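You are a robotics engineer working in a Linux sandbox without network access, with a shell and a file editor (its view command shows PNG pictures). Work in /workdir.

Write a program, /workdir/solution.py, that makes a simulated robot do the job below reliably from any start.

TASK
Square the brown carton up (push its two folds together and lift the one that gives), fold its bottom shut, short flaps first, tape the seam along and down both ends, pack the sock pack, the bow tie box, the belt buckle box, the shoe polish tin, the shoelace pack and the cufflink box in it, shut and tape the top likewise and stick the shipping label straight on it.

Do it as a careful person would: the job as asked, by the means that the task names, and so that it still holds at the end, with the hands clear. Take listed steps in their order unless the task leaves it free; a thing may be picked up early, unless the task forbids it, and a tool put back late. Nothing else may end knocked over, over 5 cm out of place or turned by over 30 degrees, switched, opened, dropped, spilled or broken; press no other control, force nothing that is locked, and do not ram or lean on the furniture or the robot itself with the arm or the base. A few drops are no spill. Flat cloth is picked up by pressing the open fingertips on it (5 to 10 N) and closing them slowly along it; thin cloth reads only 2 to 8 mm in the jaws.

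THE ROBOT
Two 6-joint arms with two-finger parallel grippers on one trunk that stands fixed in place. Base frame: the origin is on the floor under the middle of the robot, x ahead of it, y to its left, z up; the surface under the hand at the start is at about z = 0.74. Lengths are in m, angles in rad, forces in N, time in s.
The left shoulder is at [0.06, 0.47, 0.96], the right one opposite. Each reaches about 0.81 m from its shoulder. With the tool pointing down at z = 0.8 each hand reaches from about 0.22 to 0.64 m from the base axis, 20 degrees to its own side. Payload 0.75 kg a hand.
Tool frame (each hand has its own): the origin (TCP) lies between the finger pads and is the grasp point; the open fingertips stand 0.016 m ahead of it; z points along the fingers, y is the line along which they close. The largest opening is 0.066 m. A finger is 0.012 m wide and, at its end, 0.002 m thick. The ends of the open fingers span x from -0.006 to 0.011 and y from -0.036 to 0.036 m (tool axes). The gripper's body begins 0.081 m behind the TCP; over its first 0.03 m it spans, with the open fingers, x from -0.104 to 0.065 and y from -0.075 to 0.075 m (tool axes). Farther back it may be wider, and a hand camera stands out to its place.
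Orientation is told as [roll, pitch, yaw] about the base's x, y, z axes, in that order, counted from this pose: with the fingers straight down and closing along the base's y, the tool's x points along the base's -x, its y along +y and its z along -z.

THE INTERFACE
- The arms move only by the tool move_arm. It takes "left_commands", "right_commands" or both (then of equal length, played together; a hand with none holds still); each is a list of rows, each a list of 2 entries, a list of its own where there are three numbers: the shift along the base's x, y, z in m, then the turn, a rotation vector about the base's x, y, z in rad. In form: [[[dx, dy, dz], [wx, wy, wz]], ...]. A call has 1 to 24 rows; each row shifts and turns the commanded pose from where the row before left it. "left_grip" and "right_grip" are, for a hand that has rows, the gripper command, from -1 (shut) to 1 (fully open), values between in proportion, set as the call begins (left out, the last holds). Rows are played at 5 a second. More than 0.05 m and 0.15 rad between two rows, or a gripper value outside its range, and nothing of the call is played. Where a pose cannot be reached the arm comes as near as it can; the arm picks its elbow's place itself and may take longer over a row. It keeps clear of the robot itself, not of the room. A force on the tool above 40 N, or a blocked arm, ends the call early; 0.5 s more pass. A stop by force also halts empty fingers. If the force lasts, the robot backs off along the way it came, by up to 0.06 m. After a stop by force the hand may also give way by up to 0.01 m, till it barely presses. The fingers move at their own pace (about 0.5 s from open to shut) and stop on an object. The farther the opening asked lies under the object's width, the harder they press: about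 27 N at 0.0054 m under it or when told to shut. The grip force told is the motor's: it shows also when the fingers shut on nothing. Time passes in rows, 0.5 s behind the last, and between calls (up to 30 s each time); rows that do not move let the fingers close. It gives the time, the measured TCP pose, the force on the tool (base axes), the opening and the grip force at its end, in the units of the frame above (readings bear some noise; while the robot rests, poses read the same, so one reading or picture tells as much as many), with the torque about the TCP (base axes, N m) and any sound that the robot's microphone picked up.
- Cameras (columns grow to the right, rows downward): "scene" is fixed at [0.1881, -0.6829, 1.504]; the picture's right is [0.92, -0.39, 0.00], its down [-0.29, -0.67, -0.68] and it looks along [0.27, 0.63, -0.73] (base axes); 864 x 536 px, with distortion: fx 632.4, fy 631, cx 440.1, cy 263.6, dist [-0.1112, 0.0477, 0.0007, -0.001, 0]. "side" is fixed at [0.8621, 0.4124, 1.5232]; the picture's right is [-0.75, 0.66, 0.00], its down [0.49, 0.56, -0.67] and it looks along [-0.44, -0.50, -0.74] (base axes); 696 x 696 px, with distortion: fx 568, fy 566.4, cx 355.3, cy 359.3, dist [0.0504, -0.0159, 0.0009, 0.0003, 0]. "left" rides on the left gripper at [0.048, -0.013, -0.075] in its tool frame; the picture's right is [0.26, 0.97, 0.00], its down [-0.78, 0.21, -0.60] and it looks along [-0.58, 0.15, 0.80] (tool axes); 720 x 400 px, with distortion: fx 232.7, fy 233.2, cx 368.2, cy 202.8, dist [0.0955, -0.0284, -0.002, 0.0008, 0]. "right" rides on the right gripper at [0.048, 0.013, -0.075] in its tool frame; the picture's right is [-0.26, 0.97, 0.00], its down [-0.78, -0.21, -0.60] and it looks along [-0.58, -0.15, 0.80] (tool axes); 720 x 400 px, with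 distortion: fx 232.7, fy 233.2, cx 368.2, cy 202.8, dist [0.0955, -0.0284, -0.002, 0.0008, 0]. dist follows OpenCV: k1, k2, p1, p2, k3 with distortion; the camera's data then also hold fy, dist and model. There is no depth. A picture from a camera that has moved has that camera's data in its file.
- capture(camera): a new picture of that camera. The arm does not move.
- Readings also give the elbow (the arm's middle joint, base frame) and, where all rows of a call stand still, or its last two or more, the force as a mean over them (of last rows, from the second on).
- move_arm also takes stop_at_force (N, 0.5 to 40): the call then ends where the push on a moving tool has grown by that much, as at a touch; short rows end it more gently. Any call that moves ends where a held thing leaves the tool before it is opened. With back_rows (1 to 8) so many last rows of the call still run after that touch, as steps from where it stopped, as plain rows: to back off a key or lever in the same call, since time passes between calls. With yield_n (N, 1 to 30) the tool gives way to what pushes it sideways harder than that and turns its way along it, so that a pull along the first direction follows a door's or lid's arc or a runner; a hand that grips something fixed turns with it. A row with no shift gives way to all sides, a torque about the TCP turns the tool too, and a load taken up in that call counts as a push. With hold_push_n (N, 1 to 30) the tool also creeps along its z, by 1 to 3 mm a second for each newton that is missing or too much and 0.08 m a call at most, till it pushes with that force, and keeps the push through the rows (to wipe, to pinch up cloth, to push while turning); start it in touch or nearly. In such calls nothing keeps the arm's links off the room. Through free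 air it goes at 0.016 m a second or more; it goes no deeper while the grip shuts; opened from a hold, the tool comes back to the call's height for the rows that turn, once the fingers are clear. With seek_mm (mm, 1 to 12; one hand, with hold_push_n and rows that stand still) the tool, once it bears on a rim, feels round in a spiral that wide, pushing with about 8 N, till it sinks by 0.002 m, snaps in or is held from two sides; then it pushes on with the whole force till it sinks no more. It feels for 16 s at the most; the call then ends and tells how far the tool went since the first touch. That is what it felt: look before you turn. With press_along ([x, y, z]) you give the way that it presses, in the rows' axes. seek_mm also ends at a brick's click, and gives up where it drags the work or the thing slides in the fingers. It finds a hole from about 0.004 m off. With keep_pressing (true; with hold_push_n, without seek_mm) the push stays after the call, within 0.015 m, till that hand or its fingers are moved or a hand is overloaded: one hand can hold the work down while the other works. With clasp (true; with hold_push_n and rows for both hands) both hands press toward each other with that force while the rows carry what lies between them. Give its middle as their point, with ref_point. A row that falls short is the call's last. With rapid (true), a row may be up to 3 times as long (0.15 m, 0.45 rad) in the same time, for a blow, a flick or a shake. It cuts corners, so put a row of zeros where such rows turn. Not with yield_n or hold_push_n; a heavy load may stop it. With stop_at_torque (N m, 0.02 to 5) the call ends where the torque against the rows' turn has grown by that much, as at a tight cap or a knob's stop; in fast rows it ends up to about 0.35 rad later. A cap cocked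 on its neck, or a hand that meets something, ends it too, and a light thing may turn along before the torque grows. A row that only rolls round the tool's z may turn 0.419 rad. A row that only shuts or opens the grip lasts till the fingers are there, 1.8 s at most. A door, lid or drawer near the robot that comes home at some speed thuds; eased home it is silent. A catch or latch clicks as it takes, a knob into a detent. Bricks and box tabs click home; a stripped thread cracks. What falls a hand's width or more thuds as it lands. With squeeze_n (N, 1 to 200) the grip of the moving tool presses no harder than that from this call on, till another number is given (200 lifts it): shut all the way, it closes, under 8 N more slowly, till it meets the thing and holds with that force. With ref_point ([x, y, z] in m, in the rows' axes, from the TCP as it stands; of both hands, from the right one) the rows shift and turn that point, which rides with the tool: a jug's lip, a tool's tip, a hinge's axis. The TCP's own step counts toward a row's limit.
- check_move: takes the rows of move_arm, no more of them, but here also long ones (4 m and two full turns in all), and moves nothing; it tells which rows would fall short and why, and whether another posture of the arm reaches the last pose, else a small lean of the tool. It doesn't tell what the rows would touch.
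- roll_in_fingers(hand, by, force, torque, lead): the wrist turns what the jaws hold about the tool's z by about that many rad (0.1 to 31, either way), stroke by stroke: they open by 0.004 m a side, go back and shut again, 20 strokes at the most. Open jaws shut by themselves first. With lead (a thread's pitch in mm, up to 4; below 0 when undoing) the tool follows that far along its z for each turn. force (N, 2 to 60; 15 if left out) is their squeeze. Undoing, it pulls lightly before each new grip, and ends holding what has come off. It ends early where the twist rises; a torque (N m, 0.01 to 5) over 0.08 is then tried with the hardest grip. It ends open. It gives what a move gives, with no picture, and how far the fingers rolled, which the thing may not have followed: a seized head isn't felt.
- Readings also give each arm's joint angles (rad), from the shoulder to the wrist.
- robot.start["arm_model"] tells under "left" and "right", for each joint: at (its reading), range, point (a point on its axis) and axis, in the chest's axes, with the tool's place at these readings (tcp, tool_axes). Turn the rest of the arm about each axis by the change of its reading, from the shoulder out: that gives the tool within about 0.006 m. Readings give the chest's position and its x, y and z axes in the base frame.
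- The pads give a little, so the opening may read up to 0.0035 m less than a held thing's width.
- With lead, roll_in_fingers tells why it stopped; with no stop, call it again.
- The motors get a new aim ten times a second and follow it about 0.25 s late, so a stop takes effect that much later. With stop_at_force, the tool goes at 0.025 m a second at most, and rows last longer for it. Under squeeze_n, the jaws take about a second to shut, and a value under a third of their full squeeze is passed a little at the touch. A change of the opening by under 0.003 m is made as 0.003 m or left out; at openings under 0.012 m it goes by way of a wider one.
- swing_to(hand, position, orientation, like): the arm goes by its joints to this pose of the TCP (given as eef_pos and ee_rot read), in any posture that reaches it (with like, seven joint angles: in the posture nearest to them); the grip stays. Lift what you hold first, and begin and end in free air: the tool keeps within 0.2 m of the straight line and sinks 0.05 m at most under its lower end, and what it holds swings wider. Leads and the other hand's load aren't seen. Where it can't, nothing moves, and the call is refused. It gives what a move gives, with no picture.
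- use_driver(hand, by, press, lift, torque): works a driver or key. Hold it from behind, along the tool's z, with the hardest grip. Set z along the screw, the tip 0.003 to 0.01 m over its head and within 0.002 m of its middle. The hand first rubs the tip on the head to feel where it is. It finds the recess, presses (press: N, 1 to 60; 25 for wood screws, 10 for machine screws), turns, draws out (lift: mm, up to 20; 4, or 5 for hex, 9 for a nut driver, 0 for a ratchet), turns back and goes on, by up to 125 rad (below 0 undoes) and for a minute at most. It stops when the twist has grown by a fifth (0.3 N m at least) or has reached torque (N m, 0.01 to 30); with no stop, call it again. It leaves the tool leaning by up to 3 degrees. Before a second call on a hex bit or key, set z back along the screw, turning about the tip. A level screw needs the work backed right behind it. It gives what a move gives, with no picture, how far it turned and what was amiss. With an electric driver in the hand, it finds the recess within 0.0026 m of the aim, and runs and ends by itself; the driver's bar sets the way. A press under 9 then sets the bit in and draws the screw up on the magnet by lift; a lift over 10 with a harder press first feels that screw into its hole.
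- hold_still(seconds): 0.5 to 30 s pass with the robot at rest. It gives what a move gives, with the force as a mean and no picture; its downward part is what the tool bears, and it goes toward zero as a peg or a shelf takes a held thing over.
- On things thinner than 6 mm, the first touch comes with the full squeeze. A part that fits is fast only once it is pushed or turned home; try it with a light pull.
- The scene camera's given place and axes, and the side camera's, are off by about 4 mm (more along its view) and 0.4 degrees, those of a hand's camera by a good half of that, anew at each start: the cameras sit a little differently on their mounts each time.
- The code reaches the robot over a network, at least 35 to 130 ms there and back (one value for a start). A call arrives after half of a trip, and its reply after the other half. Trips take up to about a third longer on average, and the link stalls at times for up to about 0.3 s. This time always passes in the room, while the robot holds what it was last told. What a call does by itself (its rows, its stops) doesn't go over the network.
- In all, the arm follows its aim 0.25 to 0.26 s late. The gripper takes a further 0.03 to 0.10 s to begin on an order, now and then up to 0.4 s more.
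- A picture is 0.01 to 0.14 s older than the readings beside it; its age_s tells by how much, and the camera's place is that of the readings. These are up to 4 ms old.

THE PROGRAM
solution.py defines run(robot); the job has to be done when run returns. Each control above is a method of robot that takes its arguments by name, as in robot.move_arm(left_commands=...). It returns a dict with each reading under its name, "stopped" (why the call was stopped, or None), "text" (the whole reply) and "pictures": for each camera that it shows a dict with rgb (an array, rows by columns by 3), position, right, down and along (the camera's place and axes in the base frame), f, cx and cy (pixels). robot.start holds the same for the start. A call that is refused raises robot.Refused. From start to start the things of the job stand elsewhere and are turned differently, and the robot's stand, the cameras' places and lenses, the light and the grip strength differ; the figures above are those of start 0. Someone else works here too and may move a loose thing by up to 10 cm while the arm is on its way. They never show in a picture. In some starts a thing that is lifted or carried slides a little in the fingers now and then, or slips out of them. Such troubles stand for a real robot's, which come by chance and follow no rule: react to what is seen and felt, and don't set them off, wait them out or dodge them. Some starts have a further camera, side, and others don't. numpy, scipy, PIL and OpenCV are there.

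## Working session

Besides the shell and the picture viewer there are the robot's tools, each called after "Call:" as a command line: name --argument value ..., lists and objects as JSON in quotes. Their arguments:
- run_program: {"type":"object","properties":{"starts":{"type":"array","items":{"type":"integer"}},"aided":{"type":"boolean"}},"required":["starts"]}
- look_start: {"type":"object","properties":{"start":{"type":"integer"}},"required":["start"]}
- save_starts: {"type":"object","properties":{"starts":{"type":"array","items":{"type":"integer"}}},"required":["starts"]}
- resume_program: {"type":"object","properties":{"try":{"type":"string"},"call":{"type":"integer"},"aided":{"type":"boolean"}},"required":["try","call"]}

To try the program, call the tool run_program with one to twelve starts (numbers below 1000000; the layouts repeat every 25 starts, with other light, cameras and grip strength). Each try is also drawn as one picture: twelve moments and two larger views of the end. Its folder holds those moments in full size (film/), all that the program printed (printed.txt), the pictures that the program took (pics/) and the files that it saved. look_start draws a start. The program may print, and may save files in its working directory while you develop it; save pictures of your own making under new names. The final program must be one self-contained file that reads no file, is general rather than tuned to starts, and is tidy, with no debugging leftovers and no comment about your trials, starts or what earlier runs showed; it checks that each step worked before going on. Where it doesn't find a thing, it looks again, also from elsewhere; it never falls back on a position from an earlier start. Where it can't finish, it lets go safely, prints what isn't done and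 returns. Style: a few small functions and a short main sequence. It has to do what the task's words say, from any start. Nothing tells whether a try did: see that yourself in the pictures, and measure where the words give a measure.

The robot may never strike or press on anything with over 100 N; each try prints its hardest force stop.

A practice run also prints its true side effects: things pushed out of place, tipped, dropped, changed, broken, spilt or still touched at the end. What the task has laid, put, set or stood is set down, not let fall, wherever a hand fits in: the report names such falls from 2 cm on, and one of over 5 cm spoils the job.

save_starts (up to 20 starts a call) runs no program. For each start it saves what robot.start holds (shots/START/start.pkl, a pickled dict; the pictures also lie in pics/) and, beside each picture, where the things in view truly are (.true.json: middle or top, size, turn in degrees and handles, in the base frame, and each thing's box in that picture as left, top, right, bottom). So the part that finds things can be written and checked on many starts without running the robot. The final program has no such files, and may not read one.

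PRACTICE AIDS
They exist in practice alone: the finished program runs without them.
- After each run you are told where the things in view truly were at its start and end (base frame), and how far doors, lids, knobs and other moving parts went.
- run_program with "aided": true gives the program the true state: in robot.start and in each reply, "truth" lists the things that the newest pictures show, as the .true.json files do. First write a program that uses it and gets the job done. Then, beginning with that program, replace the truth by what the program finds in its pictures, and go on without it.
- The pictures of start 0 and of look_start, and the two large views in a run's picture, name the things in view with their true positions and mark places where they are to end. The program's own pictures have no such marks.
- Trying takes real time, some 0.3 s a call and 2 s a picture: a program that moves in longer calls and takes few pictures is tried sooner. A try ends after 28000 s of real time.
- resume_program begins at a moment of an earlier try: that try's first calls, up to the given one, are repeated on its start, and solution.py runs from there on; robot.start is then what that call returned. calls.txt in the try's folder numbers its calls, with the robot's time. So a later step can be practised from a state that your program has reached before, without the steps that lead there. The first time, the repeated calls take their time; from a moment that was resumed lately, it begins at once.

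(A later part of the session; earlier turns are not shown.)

```bash
cd /workdir && cat src/g_goods* src/h_square* src/z_main*
```

```text
SECTION='Handling the goods'
LEAN=rad(24); LEANS=rad([24,12,36,48])
def opening(width): return float(min(1,2*width/0.066-1))
def back_off(pose,far): return pose[0]-pose[1][:,2]*far,pose[1]
def grasp(good,foot,K,lean):
    """Hand pose that holds a good by its upper half; foot is the middle of its underside, K its axes."""
    M=K@ry(-lean)@DOWN; return foot+K@Z*(good.size[2]-0.007)-M@[0.001,0,0.009],M
def grasp_pose(good,spin,lean): foot,K=good.frame(); return grasp(good,foot,K@rz(spin),lean)
def gape(good,spin):
    """The gripper command that clears a good; one that is grasped askew turns as the fingers close."""
    skew=0 if good.round else abs(wrap(spin,np.pi/2)); return opening(good.size[1]/np.cos(skew)+0.022*np.tan(skew)+0.016)
def grasp_room(arm,good,spin,lean,stacked): return room_for(arm,grasp_pose(good,spin,lean),stacked,gape(good,spin))
def grasps(arm,good,leans,stacked):
    """Room, spin and lean of the grasps of a good, the roomiest first."""
    spins=np.arange(0,6.28,np.pi/6 if good.round else np.pi/2 if good.size[0]<0.055 else np.pi); most=(0.06-good.size[1])*20
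    return sorted([(grasp_room(arm,good,spin+skew,lean,stacked)-0.005*abs(lean-LEAN)-0.006*abs(skew),spin+skew,lean)
                   for lean in leans for spin in spins for skew in np.array([0,-0.5,0.5,-1,1])*most],reverse=True)
def best_room(arm,good,leans,stacked): return grasps(arm,good,leans,stacked)[0][0]
def slide(rig,arm,start,goal,solids):
    """Press the shut fingertips on the top of something and draw it along; tells whether the arm could do that."""
    stacked=stack(solids); choices=[]
    for lean,roll in rad([(10,80),(20,80),(30,80),(38,80),(30,45),(40,45)]):
        for M in [rz(heading)@ry(-lean)@DOWN@rz(side*roll) for heading in np.arange(0,6.28,np.pi/8) for side in (1,-1)]:
            ends=[poke(point,Z,M) for point in (start,goal)]; choices.append((min(room_for(arm,pose,stacked,-1) for pose in ends)-0.012*abs(lean-0.45),ends))
    for room,(first,last) in sorted(choices,key=lambda choice:-choice[0]):
        if room<-0.006: break
        try: q=posture(arm,[raised(arm,first,0.05),first,last,raised(arm,last,0.05)])
        except Unreachable: continue
        travel(rig,arm,q,solids,-1); rig.steer(**{arm.name:[up(first,0.02),up(first,0.006)]}); points=np.linspace(first[0],last[0],2+int(norm(goal-start)/0.025))
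        rig.servo(**{arm.name:[((point,first[1]),2*(k>1)*unit(goal-start)-5*Z,Z) for k,point in enumerate([points[0],*points,points[-1]])]})
        arm.relax(); rig.go(**{arm.name:[up(last,0.01),raised(arm,last,0.05)]})
        return True
    return False
def free_up(job,arm,good,leans):
    """Slide a good the shortest free way to where it can be grasped; tells whether there is one."""
    solids=job.around(good); stacked=stack(solids); top=good.top(); ways=[rz(heading)@X for heading in np.arange(0,6.28,np.pi/8)]
    front,back=min(job.edge+0.04,top[0]),max(job.edge+0.4,top[0])
    for far in np.arange(0.015,0.25,0.015):
        ways=[way for way in ways if front<(top+way*far)[0]<back and footing(good.at(good.place+way*far).solids()[0],solids)>0.004]
        for room,*way in sorted([(best_room(arm,good.at(good.place+way*far),leans,stacked),*way) for way in ways],reverse=True):
            if room<0.004: break
            for hand in job.rig.arms.values():
                if slide(job.rig,hand,top,top+np.array(way)*far,solids): good.place=good.place+np.array(way)*far; job.park(job.rig.right); return True
    return False
def way_down(arm,pose,stacked,grip):
    """From where the hand's camera sees what lies at a grasp down to it: along the fingers, or else more steeply."""
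    starts=[back_off(pose,0.09),raised(arm,back_off(pose,0.045),0.045),raised(arm,pose,0.09)]
    return [max(starts,key=lambda start:min(room_for(arm,start,stacked,grip),0.006)),raised(arm,pose,0.03),pose]
def grasp_way(arm,good,spin,lean,stacked):
    """Down on to a good and up with it."""
    pose=grasp_pose(good,spin,lean); return way_down(arm,pose,stacked,gape(good,spin))+[raised(arm,pose,0.07)]
def roomy_posture(arm,way,stacked,grip):
    """The first joints for a way along which the arm keeps off the solids and its wrist off its stops, or None."""
    def fits(path): return np.abs(path[:,[3,5]]).max()<2.85 and min(gaps(body(arm,q,grip),stacked).min() for q in path)>-0.004
    with contextlib.suppress(Unreachable): return posture(arm,way,fits)
def plan_grasp(job,arm,good,leans):
    stacked=stack(job.around(good))
    for room,spin,lean in grasps(arm,good,leans,stacked):
        if room<-0.003: break
        q=roomy_posture(arm,grasp_way(arm,good,spin,lean,stacked),stacked,gape(good,spin))
        if q is not None: return q,spin,lean
def holding(rig,arm,good): return arm.grip<0 and abs(rig.width(arm)+0.002-good.size[1])<0.009
def take(job,arm,good,leans):
    """Pick a good up from the table; returns the lean of the grasp, or None if other things leave no room for it."""
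    rig=job.rig
    for _ in range(8):
        plan=plan_grasp(job,arm,good,leans)
        if not plan:
            if arm is rig.right or not (free_up(job,arm,good,leans) or pass_over(job,good,leans)): return None
            job.look_for(good,arm); continue
        q,spin,lean=plan; heading=good.place[2]; wide=gape(good,spin); travel(rig,arm,q,job.around(),wide); moved=job.look_for(good,arm)
        turned=0 if good.round else wrap(good.place[2]-heading,np.pi/2 if good.size[0]<0.055 else np.pi); spin+=heading+turned-good.place[2]
        way=grasp_way(arm,good,spin,lean,stack(job.around(good)))
        if moved>0.012 or abs(turned)>0.2: continue
        travel(rig,arm,q,job.around())
        if not arm.can_track(way[1:]): continue
        rig.steer(**{arm.name:way[1:2]}); rig.settle(arm); rig.steer(**{arm.name:[up(way[2],0.014),way[2]]})
        if rig.at(arm)[0][2]<way[2][0][2]+0.006:
            rig.settle(arm); rig.grip(arm,opening(good.size[1]+0.004))
            if good.has_tipped(rig.grip(arm,-1)+0.002):
                way=grasp_way(arm,good,spin,lean,stack(job.around(good))); rig.grip(arm,gape(good,0)); rig.go(**{arm.name:way[2]}); rig.grip(arm,-1)
        arm.relax()
        if holding(rig,arm,good) and rig.go(**{arm.name:way[3]}) and holding(rig,arm,good):
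            arm.held=np.array([[*ry(lean)@[x*(good.size[0]/2-0.015),0,good.size[2]/2-0.007]+Z*0.009,0.026] for x in (-1,0,1)]); job.carried=arm,good,way; return lean
        rig.grip(arm,wide); rig.go(**{arm.name:way[0]}); job.look_for(good,arm)
    raise Trouble(f'the {good.name} could not be picked up')
def set_down(job,arm,good,way):
    """Bring the held good down a way, let it go and come back; tells whether it was held to the end."""
    rig=job.rig; travel(rig,arm,way,job.around(good))
    if holding(rig,arm,good): rig.steer(**{arm.name:way[1:]})
    held=holding(rig,arm,good)
    if held and rig.at(arm)[0][2]>way[-1][0][2]+0.02: raise Trouble(f'the {good.name} does not come down')
    arm.let_go(); job.carried=None; arm.relax(); rig.grip(arm,opening(good.size[1]+0.014))
    rig.go(0.02,**{arm.name:[pose for pose in way[::-1] if pose[0][2]>arm.pose()[0][2]+0.005] or way[0]}); return held
def put_back(job):
    """Set the carried good down where it was taken from."""
    arm,good,way=job.carried; set_down(job,arm,good,way[:3])
def area(place,low,high): middle,_,half=block([*low,0],[*high,0.1]); return spot(place)+rz(place[2])@middle,rz(place[2]),half
def free_places(job,good,zone):
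    """The good as it would lie at the places outside a zone where it has room and leaves room for the fingers at the others,
    with that room; the tops of goods that are packed later count as the least roomy."""
    fingers=[area(other.place,[-0.015,-other.size[1]/2-0.012],[0.015,other.size[1]/2+0.012]) for other in job.goods if other is not good and not other.round]
    solids=job.around(good,job.box)+zone+fingers; base=shoulder('left')[:2]
    def turned(xy,level): return [good.at(np.r_[xy,np.arctan2(*(xy-base)[::-1])+turn],level) for turn in rad([0,-25,25,-50,50,-80,80])]
    grid=np.mgrid[job.edge+0.035:job.edge+0.4:0.012,-0.1:0.5:0.012].reshape(2,-1).T; grid=grid[norm(grid-base)>0.27]
    for xy in grid[gaps(np.array([[*spot(xy,0.003),good.size[1]/2+0.006] for xy in grid]),stack(solids)).min(1)>0]:
        for there in turned(xy,0):
            room=footing(there.solids()[0],solids)
            if room>0.004: yield there,room
    for other in job.goods[job.goods.index(good)+1:]:
        for there in turned(other.place[:2],other.size[2]):
            if footing(there.solids()[0],job.around(good,other,job.box)+zone)>0.004: yield there,-0.002
def when_packing(job,*but):
    """What will stand on the table while the goods are packed, as stacked solids."""
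    box=Carton(BENCH,True,True); box.flaps[::2]=-19; return stack(job.around(job.box,*but)+box.boards())
def free_place(job,arm,good,zone,lean):
    """The good at the best of those places, near by and easily grasped again, or None."""
    now=stack(job.around(good)); later=when_packing(job,good) if zone else now; zone=zone or job.box.boards()
    places=[(min(room,grasp_room(arm,there,0,lean,now),grasp_room(arm,there,0,LEAN,later))-0.02*norm(there.place[:2]-good.place[:2]),there) for there,room in free_places(job,good,zone)]
    for room,there in sorted(places,key=lambda entry:-entry[0])[:80]:
        if room>-0.014 and all(roomy_posture(arm,grasp_way(arm,there,0,*case),case[1],gape(good,0)) is not None for case in ((lean,now),(LEAN,later))): return there
def move_to(job,arm,good,there,lean):
    way=grasp_way(arm,there.at(there.place,there.level+0.001),0,lean,stack(job.around(good)))
    if set_down(job,arm,good,way[:3]): good.place,good.level=there.place,there.level
    job.look_for(good,arm); job.park(arm)
def put_aside(job,good,zone):
    """Move a good out of a zone, or at least to where it can be grasped better; tells whether there was room to pick it up."""
    arm=job.rig.left; lean=take(job,arm,good,LEANS)
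    if lean is None: return False
    there=free_place(job,arm,good,zone,lean) or lean!=LEAN and free_place(job,arm,good,[],lean)
    if not there: raise Trouble(f'there is no room to put the {good.name} aside')
    move_to(job,arm,good,there,lean); return True
def pass_over(job,good,leans):
    """Have the right hand bring a far good to where the left one can grasp it; tells whether it could."""
    left,right=job.rig.left,job.rig.right; solids=job.around(good); stacked=stack(solids); places=np.mgrid[job.edge+0.045:0.55:0.02,-0.15:0.2:0.02,0.4:1.3:0.4].reshape(3,-1).T
    if norm(good.top()-shoulder('left'))<0.66: return False
    if not plan_grasp(job,right,good,LEANS) and free_up(job,right,good,LEANS): job.look_for(good,right)
    plan=plan_grasp(job,right,good,LEANS)
    for there in map(good.at,places[np.argsort(-places[:,1])] if plan else ()):
        if footing(there.solids()[0],solids)>0.008 and grasp_room(right,there,0,plan[2],stacked)>0.003 and best_room(left,there,leans,stacked)>0.003:
            job.park(left); lean=take(job,right,good,[plan[2]])
            if lean is not None: move_to(job,right,good,there,lean)
            return lean is not None
    return False
def make_way(job,good,zone):
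    """Put a neighbour of a hemmed-in good further off."""
    away=np.arctan2(*(good.place[:2]-shoulder('left')[:2])[::-1]); zone=zone+[area([*good.place[:2],away],[-0.16,-0.08],[0.07,0.08])]
    near=sorted([other for other in job.goods if other is not good and footing(other.solids()[0],zone[-1:])<0],key=lambda other:norm(other.place[:2]-good.place[:2]))
    if not any(put_aside(job,other,zone) for other in near): raise Trouble(f'there is no room to grasp the {good.name}')
def clear(job,zone):
    """Put aside the goods that lie in a zone or where the carton is worked on, and if possible those that it would hide."""
    left=job.rig.left; zone=zone+[area(BENCH,[-0.11,-0.145],[0.11,0.145]),area(LYING,[-0.155,-0.14],[0.075,0.14])]
    later=when_packing(job,*job.goods)
    for _ in range(16):
        inside=[good for good in job.goods if footing(good.solids()[0],zone)<0]
        inside.sort(key=lambda good:-min(best_room(left,good,[LEAN],stack(job.around(good))),0.003)-0.001*good.size[0])
        if not inside: break
        if not any(put_aside(job,good,zone) for good in inside): make_way(job,inside[0],zone)
    else: raise Trouble('the goods could not be put out of the way')
    for good in job.goods:
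        if good.place[1]<0.12 and best_room(left,good,[LEAN],later)<-0.002: put_aside(job,good,zone)
def stow_way(job,good):
    """The way down on to a good's stack in the middle of the carton, where the short flaps do not sweep."""
    arm=job.rig.left; box=job.box; level=stack_level(job,good); K=rz(box.place[2]); tilted=K@ry(-good.row*good.tilt)@rz(-np.pi/2); edge=spot(box.place,level)+K@X*good.row*(0.036-good.size[1]/2)
    pose=grasp(good,edge+tilted@Y*good.row*good.size[1]/2,tilted,LEAN); top=box.rim()+FLAP+0.02-level
    return [raised(arm,pose,top),raised(arm,pose,top/2),up(pose,0.025),up(pose,0.002)]
def is_packed(job,good):
    """Whether the left hand's camera, looking down into the carton, finds the good's paint there."""
    rig=job.rig; box=job.box; inside=stack([area(box.place,[-SHORT/2,-LONG/2],[SHORT/2,LONG/2])]); level=stack_level(job,good)+good.size[2]
    for view in look(rig,rig.left,spot(box.place,level),[(0.05,0,0.25,0)],job.around()):
        if any(gaps(np.array([[*spot(xy,0.01),0]]),inside)[0,0]<0 for xy in view.blobs(good.paint,level,good.patch[2],0.012)): return True
    return False
def stack_level(job,good): return 0.009+sum(other.size[2] for other in job.packed if other.row==good.row)
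def stow(job,good):
    arm=job.rig.left
    if stack_level(job,good)+good.size[2]>TALL: good.row*=-1
    for _ in range(7):
        if take(job,arm,good,[LEAN]) is None:
            zone=[area(job.box.place,[-0.11,-0.145],[0.11,0.145])]
            if not put_aside(job,good,zone): make_way(job,good,zone)
            continue
        travel(job.rig,arm,stow_way(job,good),job.around(good)); job.box_moved()
        if set_down(job,arm,good,stow_way(job,good)) or is_packed(job,good): return
        job.look_for(good,arm)
    raise Trouble(f'the {good.name} could not be packed')
def pack(job):
    while job.goods:
        if not is_set_up(job.box): job.look_at_box(6,40); set_up(job)
        stow(job,job.goods[0]); job.packed.append(job.goods.pop(0))
    job.look_at_box(6,60)
SECTION='Squaring the carton and turning it'
NOTE='Where both hands can work on the upright carton, where it is stood up, and where it is laid down.'
BENCH=np.array([0.383,-0.076,rad(56.5)]); STOOD=np.array([0.385,-0.15,rad(5)]); LYING=np.array([0.43,-0.08,rad(10)])
def wedge_pose(place,y=0.208,z=-0.001):
    """The shut left hand's pose with its tips at the flat carton's left fold."""
    K=rz(place[2]); M=K@rx(rad(-27))@DOWN; return spot(place)+K@[0,y,z]-M@[0.002,0,0.016],M
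def right_fold(angle): return np.array([0,-0.035-SHORT*np.cos(rad(angle)),SHORT*np.sin(rad(angle))])
def crook_pose(place,angle,back=0,lift=0):
    """The open right hand's pose with its outer fingertip at the right fold, when the walls have opened by some degrees."""
    K=rz(place[2]); M=K@rx(rad(np.interp(angle,[100,135],[8,18])))@DOWN
    return spot(place,lift+0.001-0.004*min(angle/60,1))+K@(right_fold(angle)-Y*back)-M@[0.002,-0.033,0.016],M
def opened(box,corner=np.pi/2):
    """The lying carton as it is when its walls have turned to another angle."""
    return Carton(box.place+rz(box.place[2])@Y*SHORT/2*(np.cos(box.corner)-np.cos(corner)),corner=corner)
def stand_way(box,spin,turn):
    """The right hand's way on to the upper flap of the lying carton, and with it to where it is stood up, turning it that far on the way."""
    half=SHORT/2+BOARD; hinge=np.array([-TALL/2,-np.cos(box.corner)*SHORT/2,half-BOARD/2]); way=[]
    for part in np.linspace(0,1,19):
        tilt=part*turn; place=box.place+(STOOD-box.place)*min(1,2*part); K=rz(place[2])@ry(tilt); F=K@ry(rad(20)*np.sin(tilt)**2*min(1,9*(1-part)))
        middle=spot(place,half*np.cos(tilt)+(box.rim()-TALL/2)*np.sin(tilt)+0.008*turn*min(10*part,10*(1-part),1)); way.append((middle+K@hinge+F@[-0.05,-0.01,0],F@ry(rad(10)*max(1-2*tilt,0))@tool(rz(spin)@X,-Z)))
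    return [back_off(way[0],0.065)]+way+[back_off(way[-1],0.065)]*(not turn)
def plan_stand(arm,box,margin,turn=np.pi/2):
    """Such a way that leaves the wrist and the forearm some margin, its first joints and the carton at its end, or None."""
    def fits(path): return np.abs(path[:,4]).min()>0.1+12*margin and np.abs(path[:,[3,5]]).max()<3.02-12*margin and min(own_room(body(arm,q,0)) for q in path[:12])>margin
    for spin in rad([20,12,4,-4,28,-12,-20]):
        way=stand_way(box,spin,turn)
        with contextlib.suppress(Unreachable): return way,posture(arm,way,fits),Carton(STOOD,turn>0,box.sealed,box.corner)
def can_square(job,place,margin):
    """Whether both hands can work at the folds of the flat carton at a place, and its walls have room to be overbent."""
    fixed=job.around(job.box,*job.goods); left,right=job.rig.left,job.rig.right
    poses=[(left,wedge_pose(place,0.217,0.006),0.556),(right,crook_pose(place,0,0.012,0.008),0.565),(right,crook_pose(place,135),0.565)]
    if place[0]<0.35+margin or any(norm(p-M[:,2]*WRIST-shoulder(arm.name))>far-margin for arm,(p,M),far in poses): return False
    if footing(area(place,[-0.14,-0.195],[0.14,0.275]),fixed)<margin or any(room_for(arm,pose,stack(fixed),SIDE[arm.name])<margin/2-0.002 for arm,pose,_ in poses): return False
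    return any(plan_stand(right,opened(Carton(place,corner=FLAT)),0.005+0.5*margin,turn) for turn in (np.pi/2,0))
def squaring_place(job,place):
    """The flat carton's place if it can be squared there, or else the nearest one where it can."""
    if can_square(job,place,0): return place
    shifts=np.mgrid[-0.2:0.11:0.01,-0.1:0.25:0.01,-0.6:0.61:0.05].reshape(3,-1).T
    for shift in shifts[np.argsort(norm(shifts*[1,1,0.15]))]:
        if can_square(job,place+shift,0.012): return place+shift
    raise Trouble('there is no room to square the carton')
def make_room(job):
    """Put the goods out of the way and draw the flat carton to where it can be squared."""
    box=job.box; here=opened(box,0).place; goal=squaring_place(job,here); zone=[area(place,[-0.145,-0.205],[0.145,0.215]) for place in np.linspace(here,goal,4)]
    zone+=[area(goal,[-0.145,0],[0.145,0.25]),area(goal,[-0.04,0],[0.04,0.285])]
    clear(job,zone+[area(STOOD,[-0.11,-0.14],[0.11,0.14])])
    for _ in range(8):
        here=opened(box,0).place; pulls=[[spot(place,0.011)+rz(place[2])@Y*0.135*end for place in (here,goal)] for end in (1,-1)]
        start,end=max(pulls,key=lambda pull:norm(pull[1]-pull[0])+5*(pull[1]-pull[0])@(pull[0]-spot(here,0.011))*(norm(pull[1]-pull[0])>0.012))
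        if norm(end-start)<0.02 and can_square(job,here,0): return
        if not slide(job.rig,job.rig.right,start,end,job.around(box)): break
        box.place[:2]+=(end-start)[:2]/2; job.look_at_box(0.1+20*(box.corner>rad(5)),0.1,['right'])
    raise Trouble('the flat carton could not be drawn into reach')
def bring_to_folds(job,place,angle,poke_height):
    rig=job.rig; left,right=rig.left,rig.right; near={'left':wedge_pose(place,0.217,0.006),'right':crook_pose(place,angle,0.012,poke_height+0.001)}
    travel(rig,left,[raised(left,near['left'],0.08),near['left']],job.around(),-1)
    travel(rig,right,[raised(right,near['right'],0.06),near['right']]+[crook_pose(place,each) for each in np.linspace(angle,135,10)],job.around(),1)
    if job.box_moved(): return False
    rig.go(**near); rig.settle(left,right,within=0.001); rig.go(0.005,left=wedge_pose(place),right=crook_pose(place,angle,0,poke_height-0.001)); left.way[:]=0
    return True
def lift_fold(rig,place,steps,lift=0):
    """Follow the right fold through some angles, pushing it at the left one; returns how far apart the fingertips have come."""
    left,right=rig.left,rig.right
    for force,angle in steps:
        right.push=force*rz(place[2])@unit(0.205*Y-right_fold(angle)); left.push=-0.9*right.push*[1,1,0]-4*Z
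        if not rig.go(0.01,left=[wedge_pose(place)]*3,right=crook_pose(place,angle,0,lift)): return np.inf
    (p,M),(p_right,M_right)=rig.at(left),rig.at(right); return norm(p+M@TIP-p_right-M_right@[0.002,-0.033,0.016])
def gives(rig,place,poke_height):
    """Push the two folds together ever harder and lift the right one; tells whether the walls part, or else lowers it again."""
    flat=lift_fold(rig,place,[(8,1)],poke_height-0.005)
    if 0.404<flat<np.inf and lift_fold(rig,place,[(10,5),(14,9),(17,13),(20,17),(17,22)],poke_height-0.004)<flat-0.004: return True
    lift_fold(rig,place,[(8,12),(4,3)],poke_height-0.005); return False
def push_open(job,poke_height):
    """Open the walls, follow the right fold up and over, and bend the walls so far that they spring back square."""
    rig=job.rig; left,right=rig.left,rig.right; place=opened(job.box,0).place; K=rz(place[2]); start=np.degrees(job.box.corner)*(job.box.corner>rad(15))
    def arc(*angles): return [crook_pose(place,angle) for angle in angles]
    if not bring_to_folds(job,place,start,poke_height): return
    if (start or gives(rig,place,poke_height)) and lift_fold(rig,place,[step for step in ((10,35),(6,50),(4,65),(3,74)) if step[1]>start])<np.inf:
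        right.push=K@[0,6,-11]; rig.go(0.01,right=arc(*[max(start,77)]*3)); left.relax()
        rig.go(left=[up(wedge_pose(place),0.002),wedge_pose(place,0.255,0.1),raised(left,wedge_pose(place,0.33,0.17),0)]); job.park(left)
        for push,angles in (([0,3,-12],(84,90)),([0,2,-5],(100,110,115)),([0,2,-5],(125,135))): right.push=K@push; rig.go(0.01,right=arc(*angles))
        rig.wait(20); rig.go(0.01,right=arc(130,120,110,100,90)); job.box=opened(job.box)
    left.relax(); right.relax(); p,M=right.pose(); rig.go(0.01,right=[(p,M),(p+K@[0,-0.04,0.05],M)]); lift_off(rig,left)
def square(job):
    for poke_height in (0.01,0.012,0.009,0.014,0.011,0.008,0.013):
        if job.box.corner<rad(30): make_room(job)
        push_open(job,poke_height); job.look_at_box(90,1,or_else=[opened(job.box,corner) for corner in (FLAT,0.8)])
        if job.box.corner>rad(80): return
    raise Trouble('the carton would not open')
def swing_up(job):
    """Pinch the upper flap of the lying carton and swing it upright, or failing that draw it to where that can be done."""
    rig=job.rig; right=rig.right; lying=job.box
    plan=plan_stand(right,lying,0.012) or plan_stand(right,lying,0.004) or plan_stand(right,lying,0.008,0) or plan_stand(right,lying,0,0)
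    if not plan: raise Unreachable('the lying carton is out of reach')
    way,q,then=plan; travel(rig,right,q,job.around(),0); job.check_box(); rig.go(right=way[1]); rig.settle(right)
    if rig.grip(right,-1)>0.0008: rig.go(right=way[2:20]); rig.settle(right,within=0.003); job.box=then
    rig.grip(right,0); rig.steer(right=[raised(right,back_off(right.pose(),far),0) for far in (0.04,0.07)]); job.look_at_box(8,20,or_else=[lying]*(job.box is then))
def stand_up(job):
    for _ in range(5):
        if not job.box.upright: swing_up(job)
    if not job.box.upright: raise Trouble('the carton could not be stood up')
def clasp_step(hand,slants,state,gap=0,force=0):
    """Pose, push and normal of a shut hand whose tip presses on an end wall; its slant is lean, dip and roll in degrees.
    The state is the point midway between the two tips, the carton's heading and how far the hands have rolled with it."""
    K=rz(state[3]); normal=-SIDE[hand]*K@Y; lean,dip,roll=rad(slants[hand]); z=-normal*np.cos(lean)+np.sin(lean)*K@ry(dip+state[4])@X
    return poke(state[:3]+normal*(LONG/2+BOARD+gap),normal,tool(z,np.cross(normal,z))@rz(roll)),-normal*force,normal
def clasp(job,way,least,**slants):
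    """Take the carton through some states between fingertips on its end walls, if at least so many hands can follow."""
    rig=job.rig; steps=[(way[0],0,3)]+[(state,0,6) for state in way]; starts={}
    for hand,arm in rig.arms.items():
        with contextlib.suppress(Unreachable): starts[hand]=posture(arm,[clasp_step(hand,slants,*step)[0] for step in [(way[0],0.035),*steps]])
    if len(starts)<least: raise Unreachable("the carton's end walls are out of reach")
    for hand,q in starts.items(): travel(rig,rig.arms[hand],q,job.around(),-1)
    job.check_box(); rig.steer(**{hand:[clasp_step(hand,slants,way[0],gap)[0] for gap in (0.02,0.008,0.004)] for hand in starts})
    rig.servo(**{hand:[clasp_step(hand,slants,*step)[:2+(hand=='right')] for step in steps] for hand in starts})
    rig.left.relax(); rig.right.relax(); rig.go(0.01,**{hand:clasp_step(hand,slants,way[-1],0.035)[0] for hand in starts})
def on_bench(box,within=0.024): return norm((box.place-BENCH)*[1,1,0.15])<within
def bring_back(job,fit=lambda box:True):
    """Slide the carton back to the bench if it has left it or does not stand fit for a purpose."""
    for _ in range(3):
        if on_bench(job.box,0.032) and fit(job.box): return
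        clasp(job,[np.r_[spot(place,job.box.rim()-0.045),place[2],0] for place in np.linspace(job.box.place,BENCH,6)],1,left=(64,90,115),right=(62,35,65))
        job.box.place=BENCH.copy(); job.look_at_box()
def swing_down(job):
    """Lift the carton near one long wall, so that it swings on to the other, and set it down."""
    box=job.box; start=np.r_[box.at(np.array([-0.048,0,-0.06]))[0],box.place[2],0]; lifted=start+[0,0,0.05,0,0.25]
    arc=[np.r_[spot(LYING,0.188*np.cos(angle))+rz(LYING[2])@X*(0.188*np.sin(angle)-0.13),LYING[2],0.8] for angle in rad([19,26,33,40,45])]
    clasp(job,[*np.linspace(start,lifted,4),*np.linspace(lifted,arc[0]+[-0.02,0,0.022,0,0],7)[1:],*arc],2,left=(54,65,115),right=(45,35,65))
    job.box=Carton(LYING,sealed=True); job.look_at_box(1,20,or_else=[box])
def lay_down(job):
    for _ in range(3):
        if job.box.upright: bring_back(job); swing_down(job)
    if job.box.upright: raise Trouble('the carton could not be turned over')
SECTION='The job'
STEPS=[('find the things',survey),('square the carton',square),('stand it bottom up',stand_up),('spread the bottom flaps',set_up),('fold the bottom shut',shut_flaps),('tape the bottom',tape),
       ('lay it down',lay_down),('stand it top up',stand_up),('spread the top flaps',set_up),('pack the goods',pack),('fold the top shut',shut_flaps),('tape the top',tape),
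       ('stick the label on',stick_label)]
def withdraw(job):
    """Lift the hands, put back whatever they hold, and take them away from the table."""
    rig=job.rig
    for arm in rig.arms.values():
        if rig.width(arm)<0.012: arm.let_go(); rig.grip(arm,max(arm.grip,-0.5))
        lift_off(rig,arm)
    if job.carried: put_back(job)
    job.park(rig.left)
    if len(rig.right.held): put_gun(job)
    job.park(rig.right)
def do(job,step):
    """Do a step; if it meets trouble, take the hands away, look afresh and try it again."""
    for _ in range(3):
        try: return step(job)
        except (Trouble,job.rig.robot.Refused):
            withdraw(job)
            if job.box: job.look_at_box(10,30)
    step(job)
def run(robot):
    job=Job(robot)
    for done,(_,step) in enumerate(STEPS):
        try: do(job,step)
        except Exception as trouble: print(f'Stopped because {trouble}. Not done:',', '.join(name for name,_ in STEPS[done:])); break
    with contextlib.suppress(Trouble,robot.Refused): withdraw(job)
```

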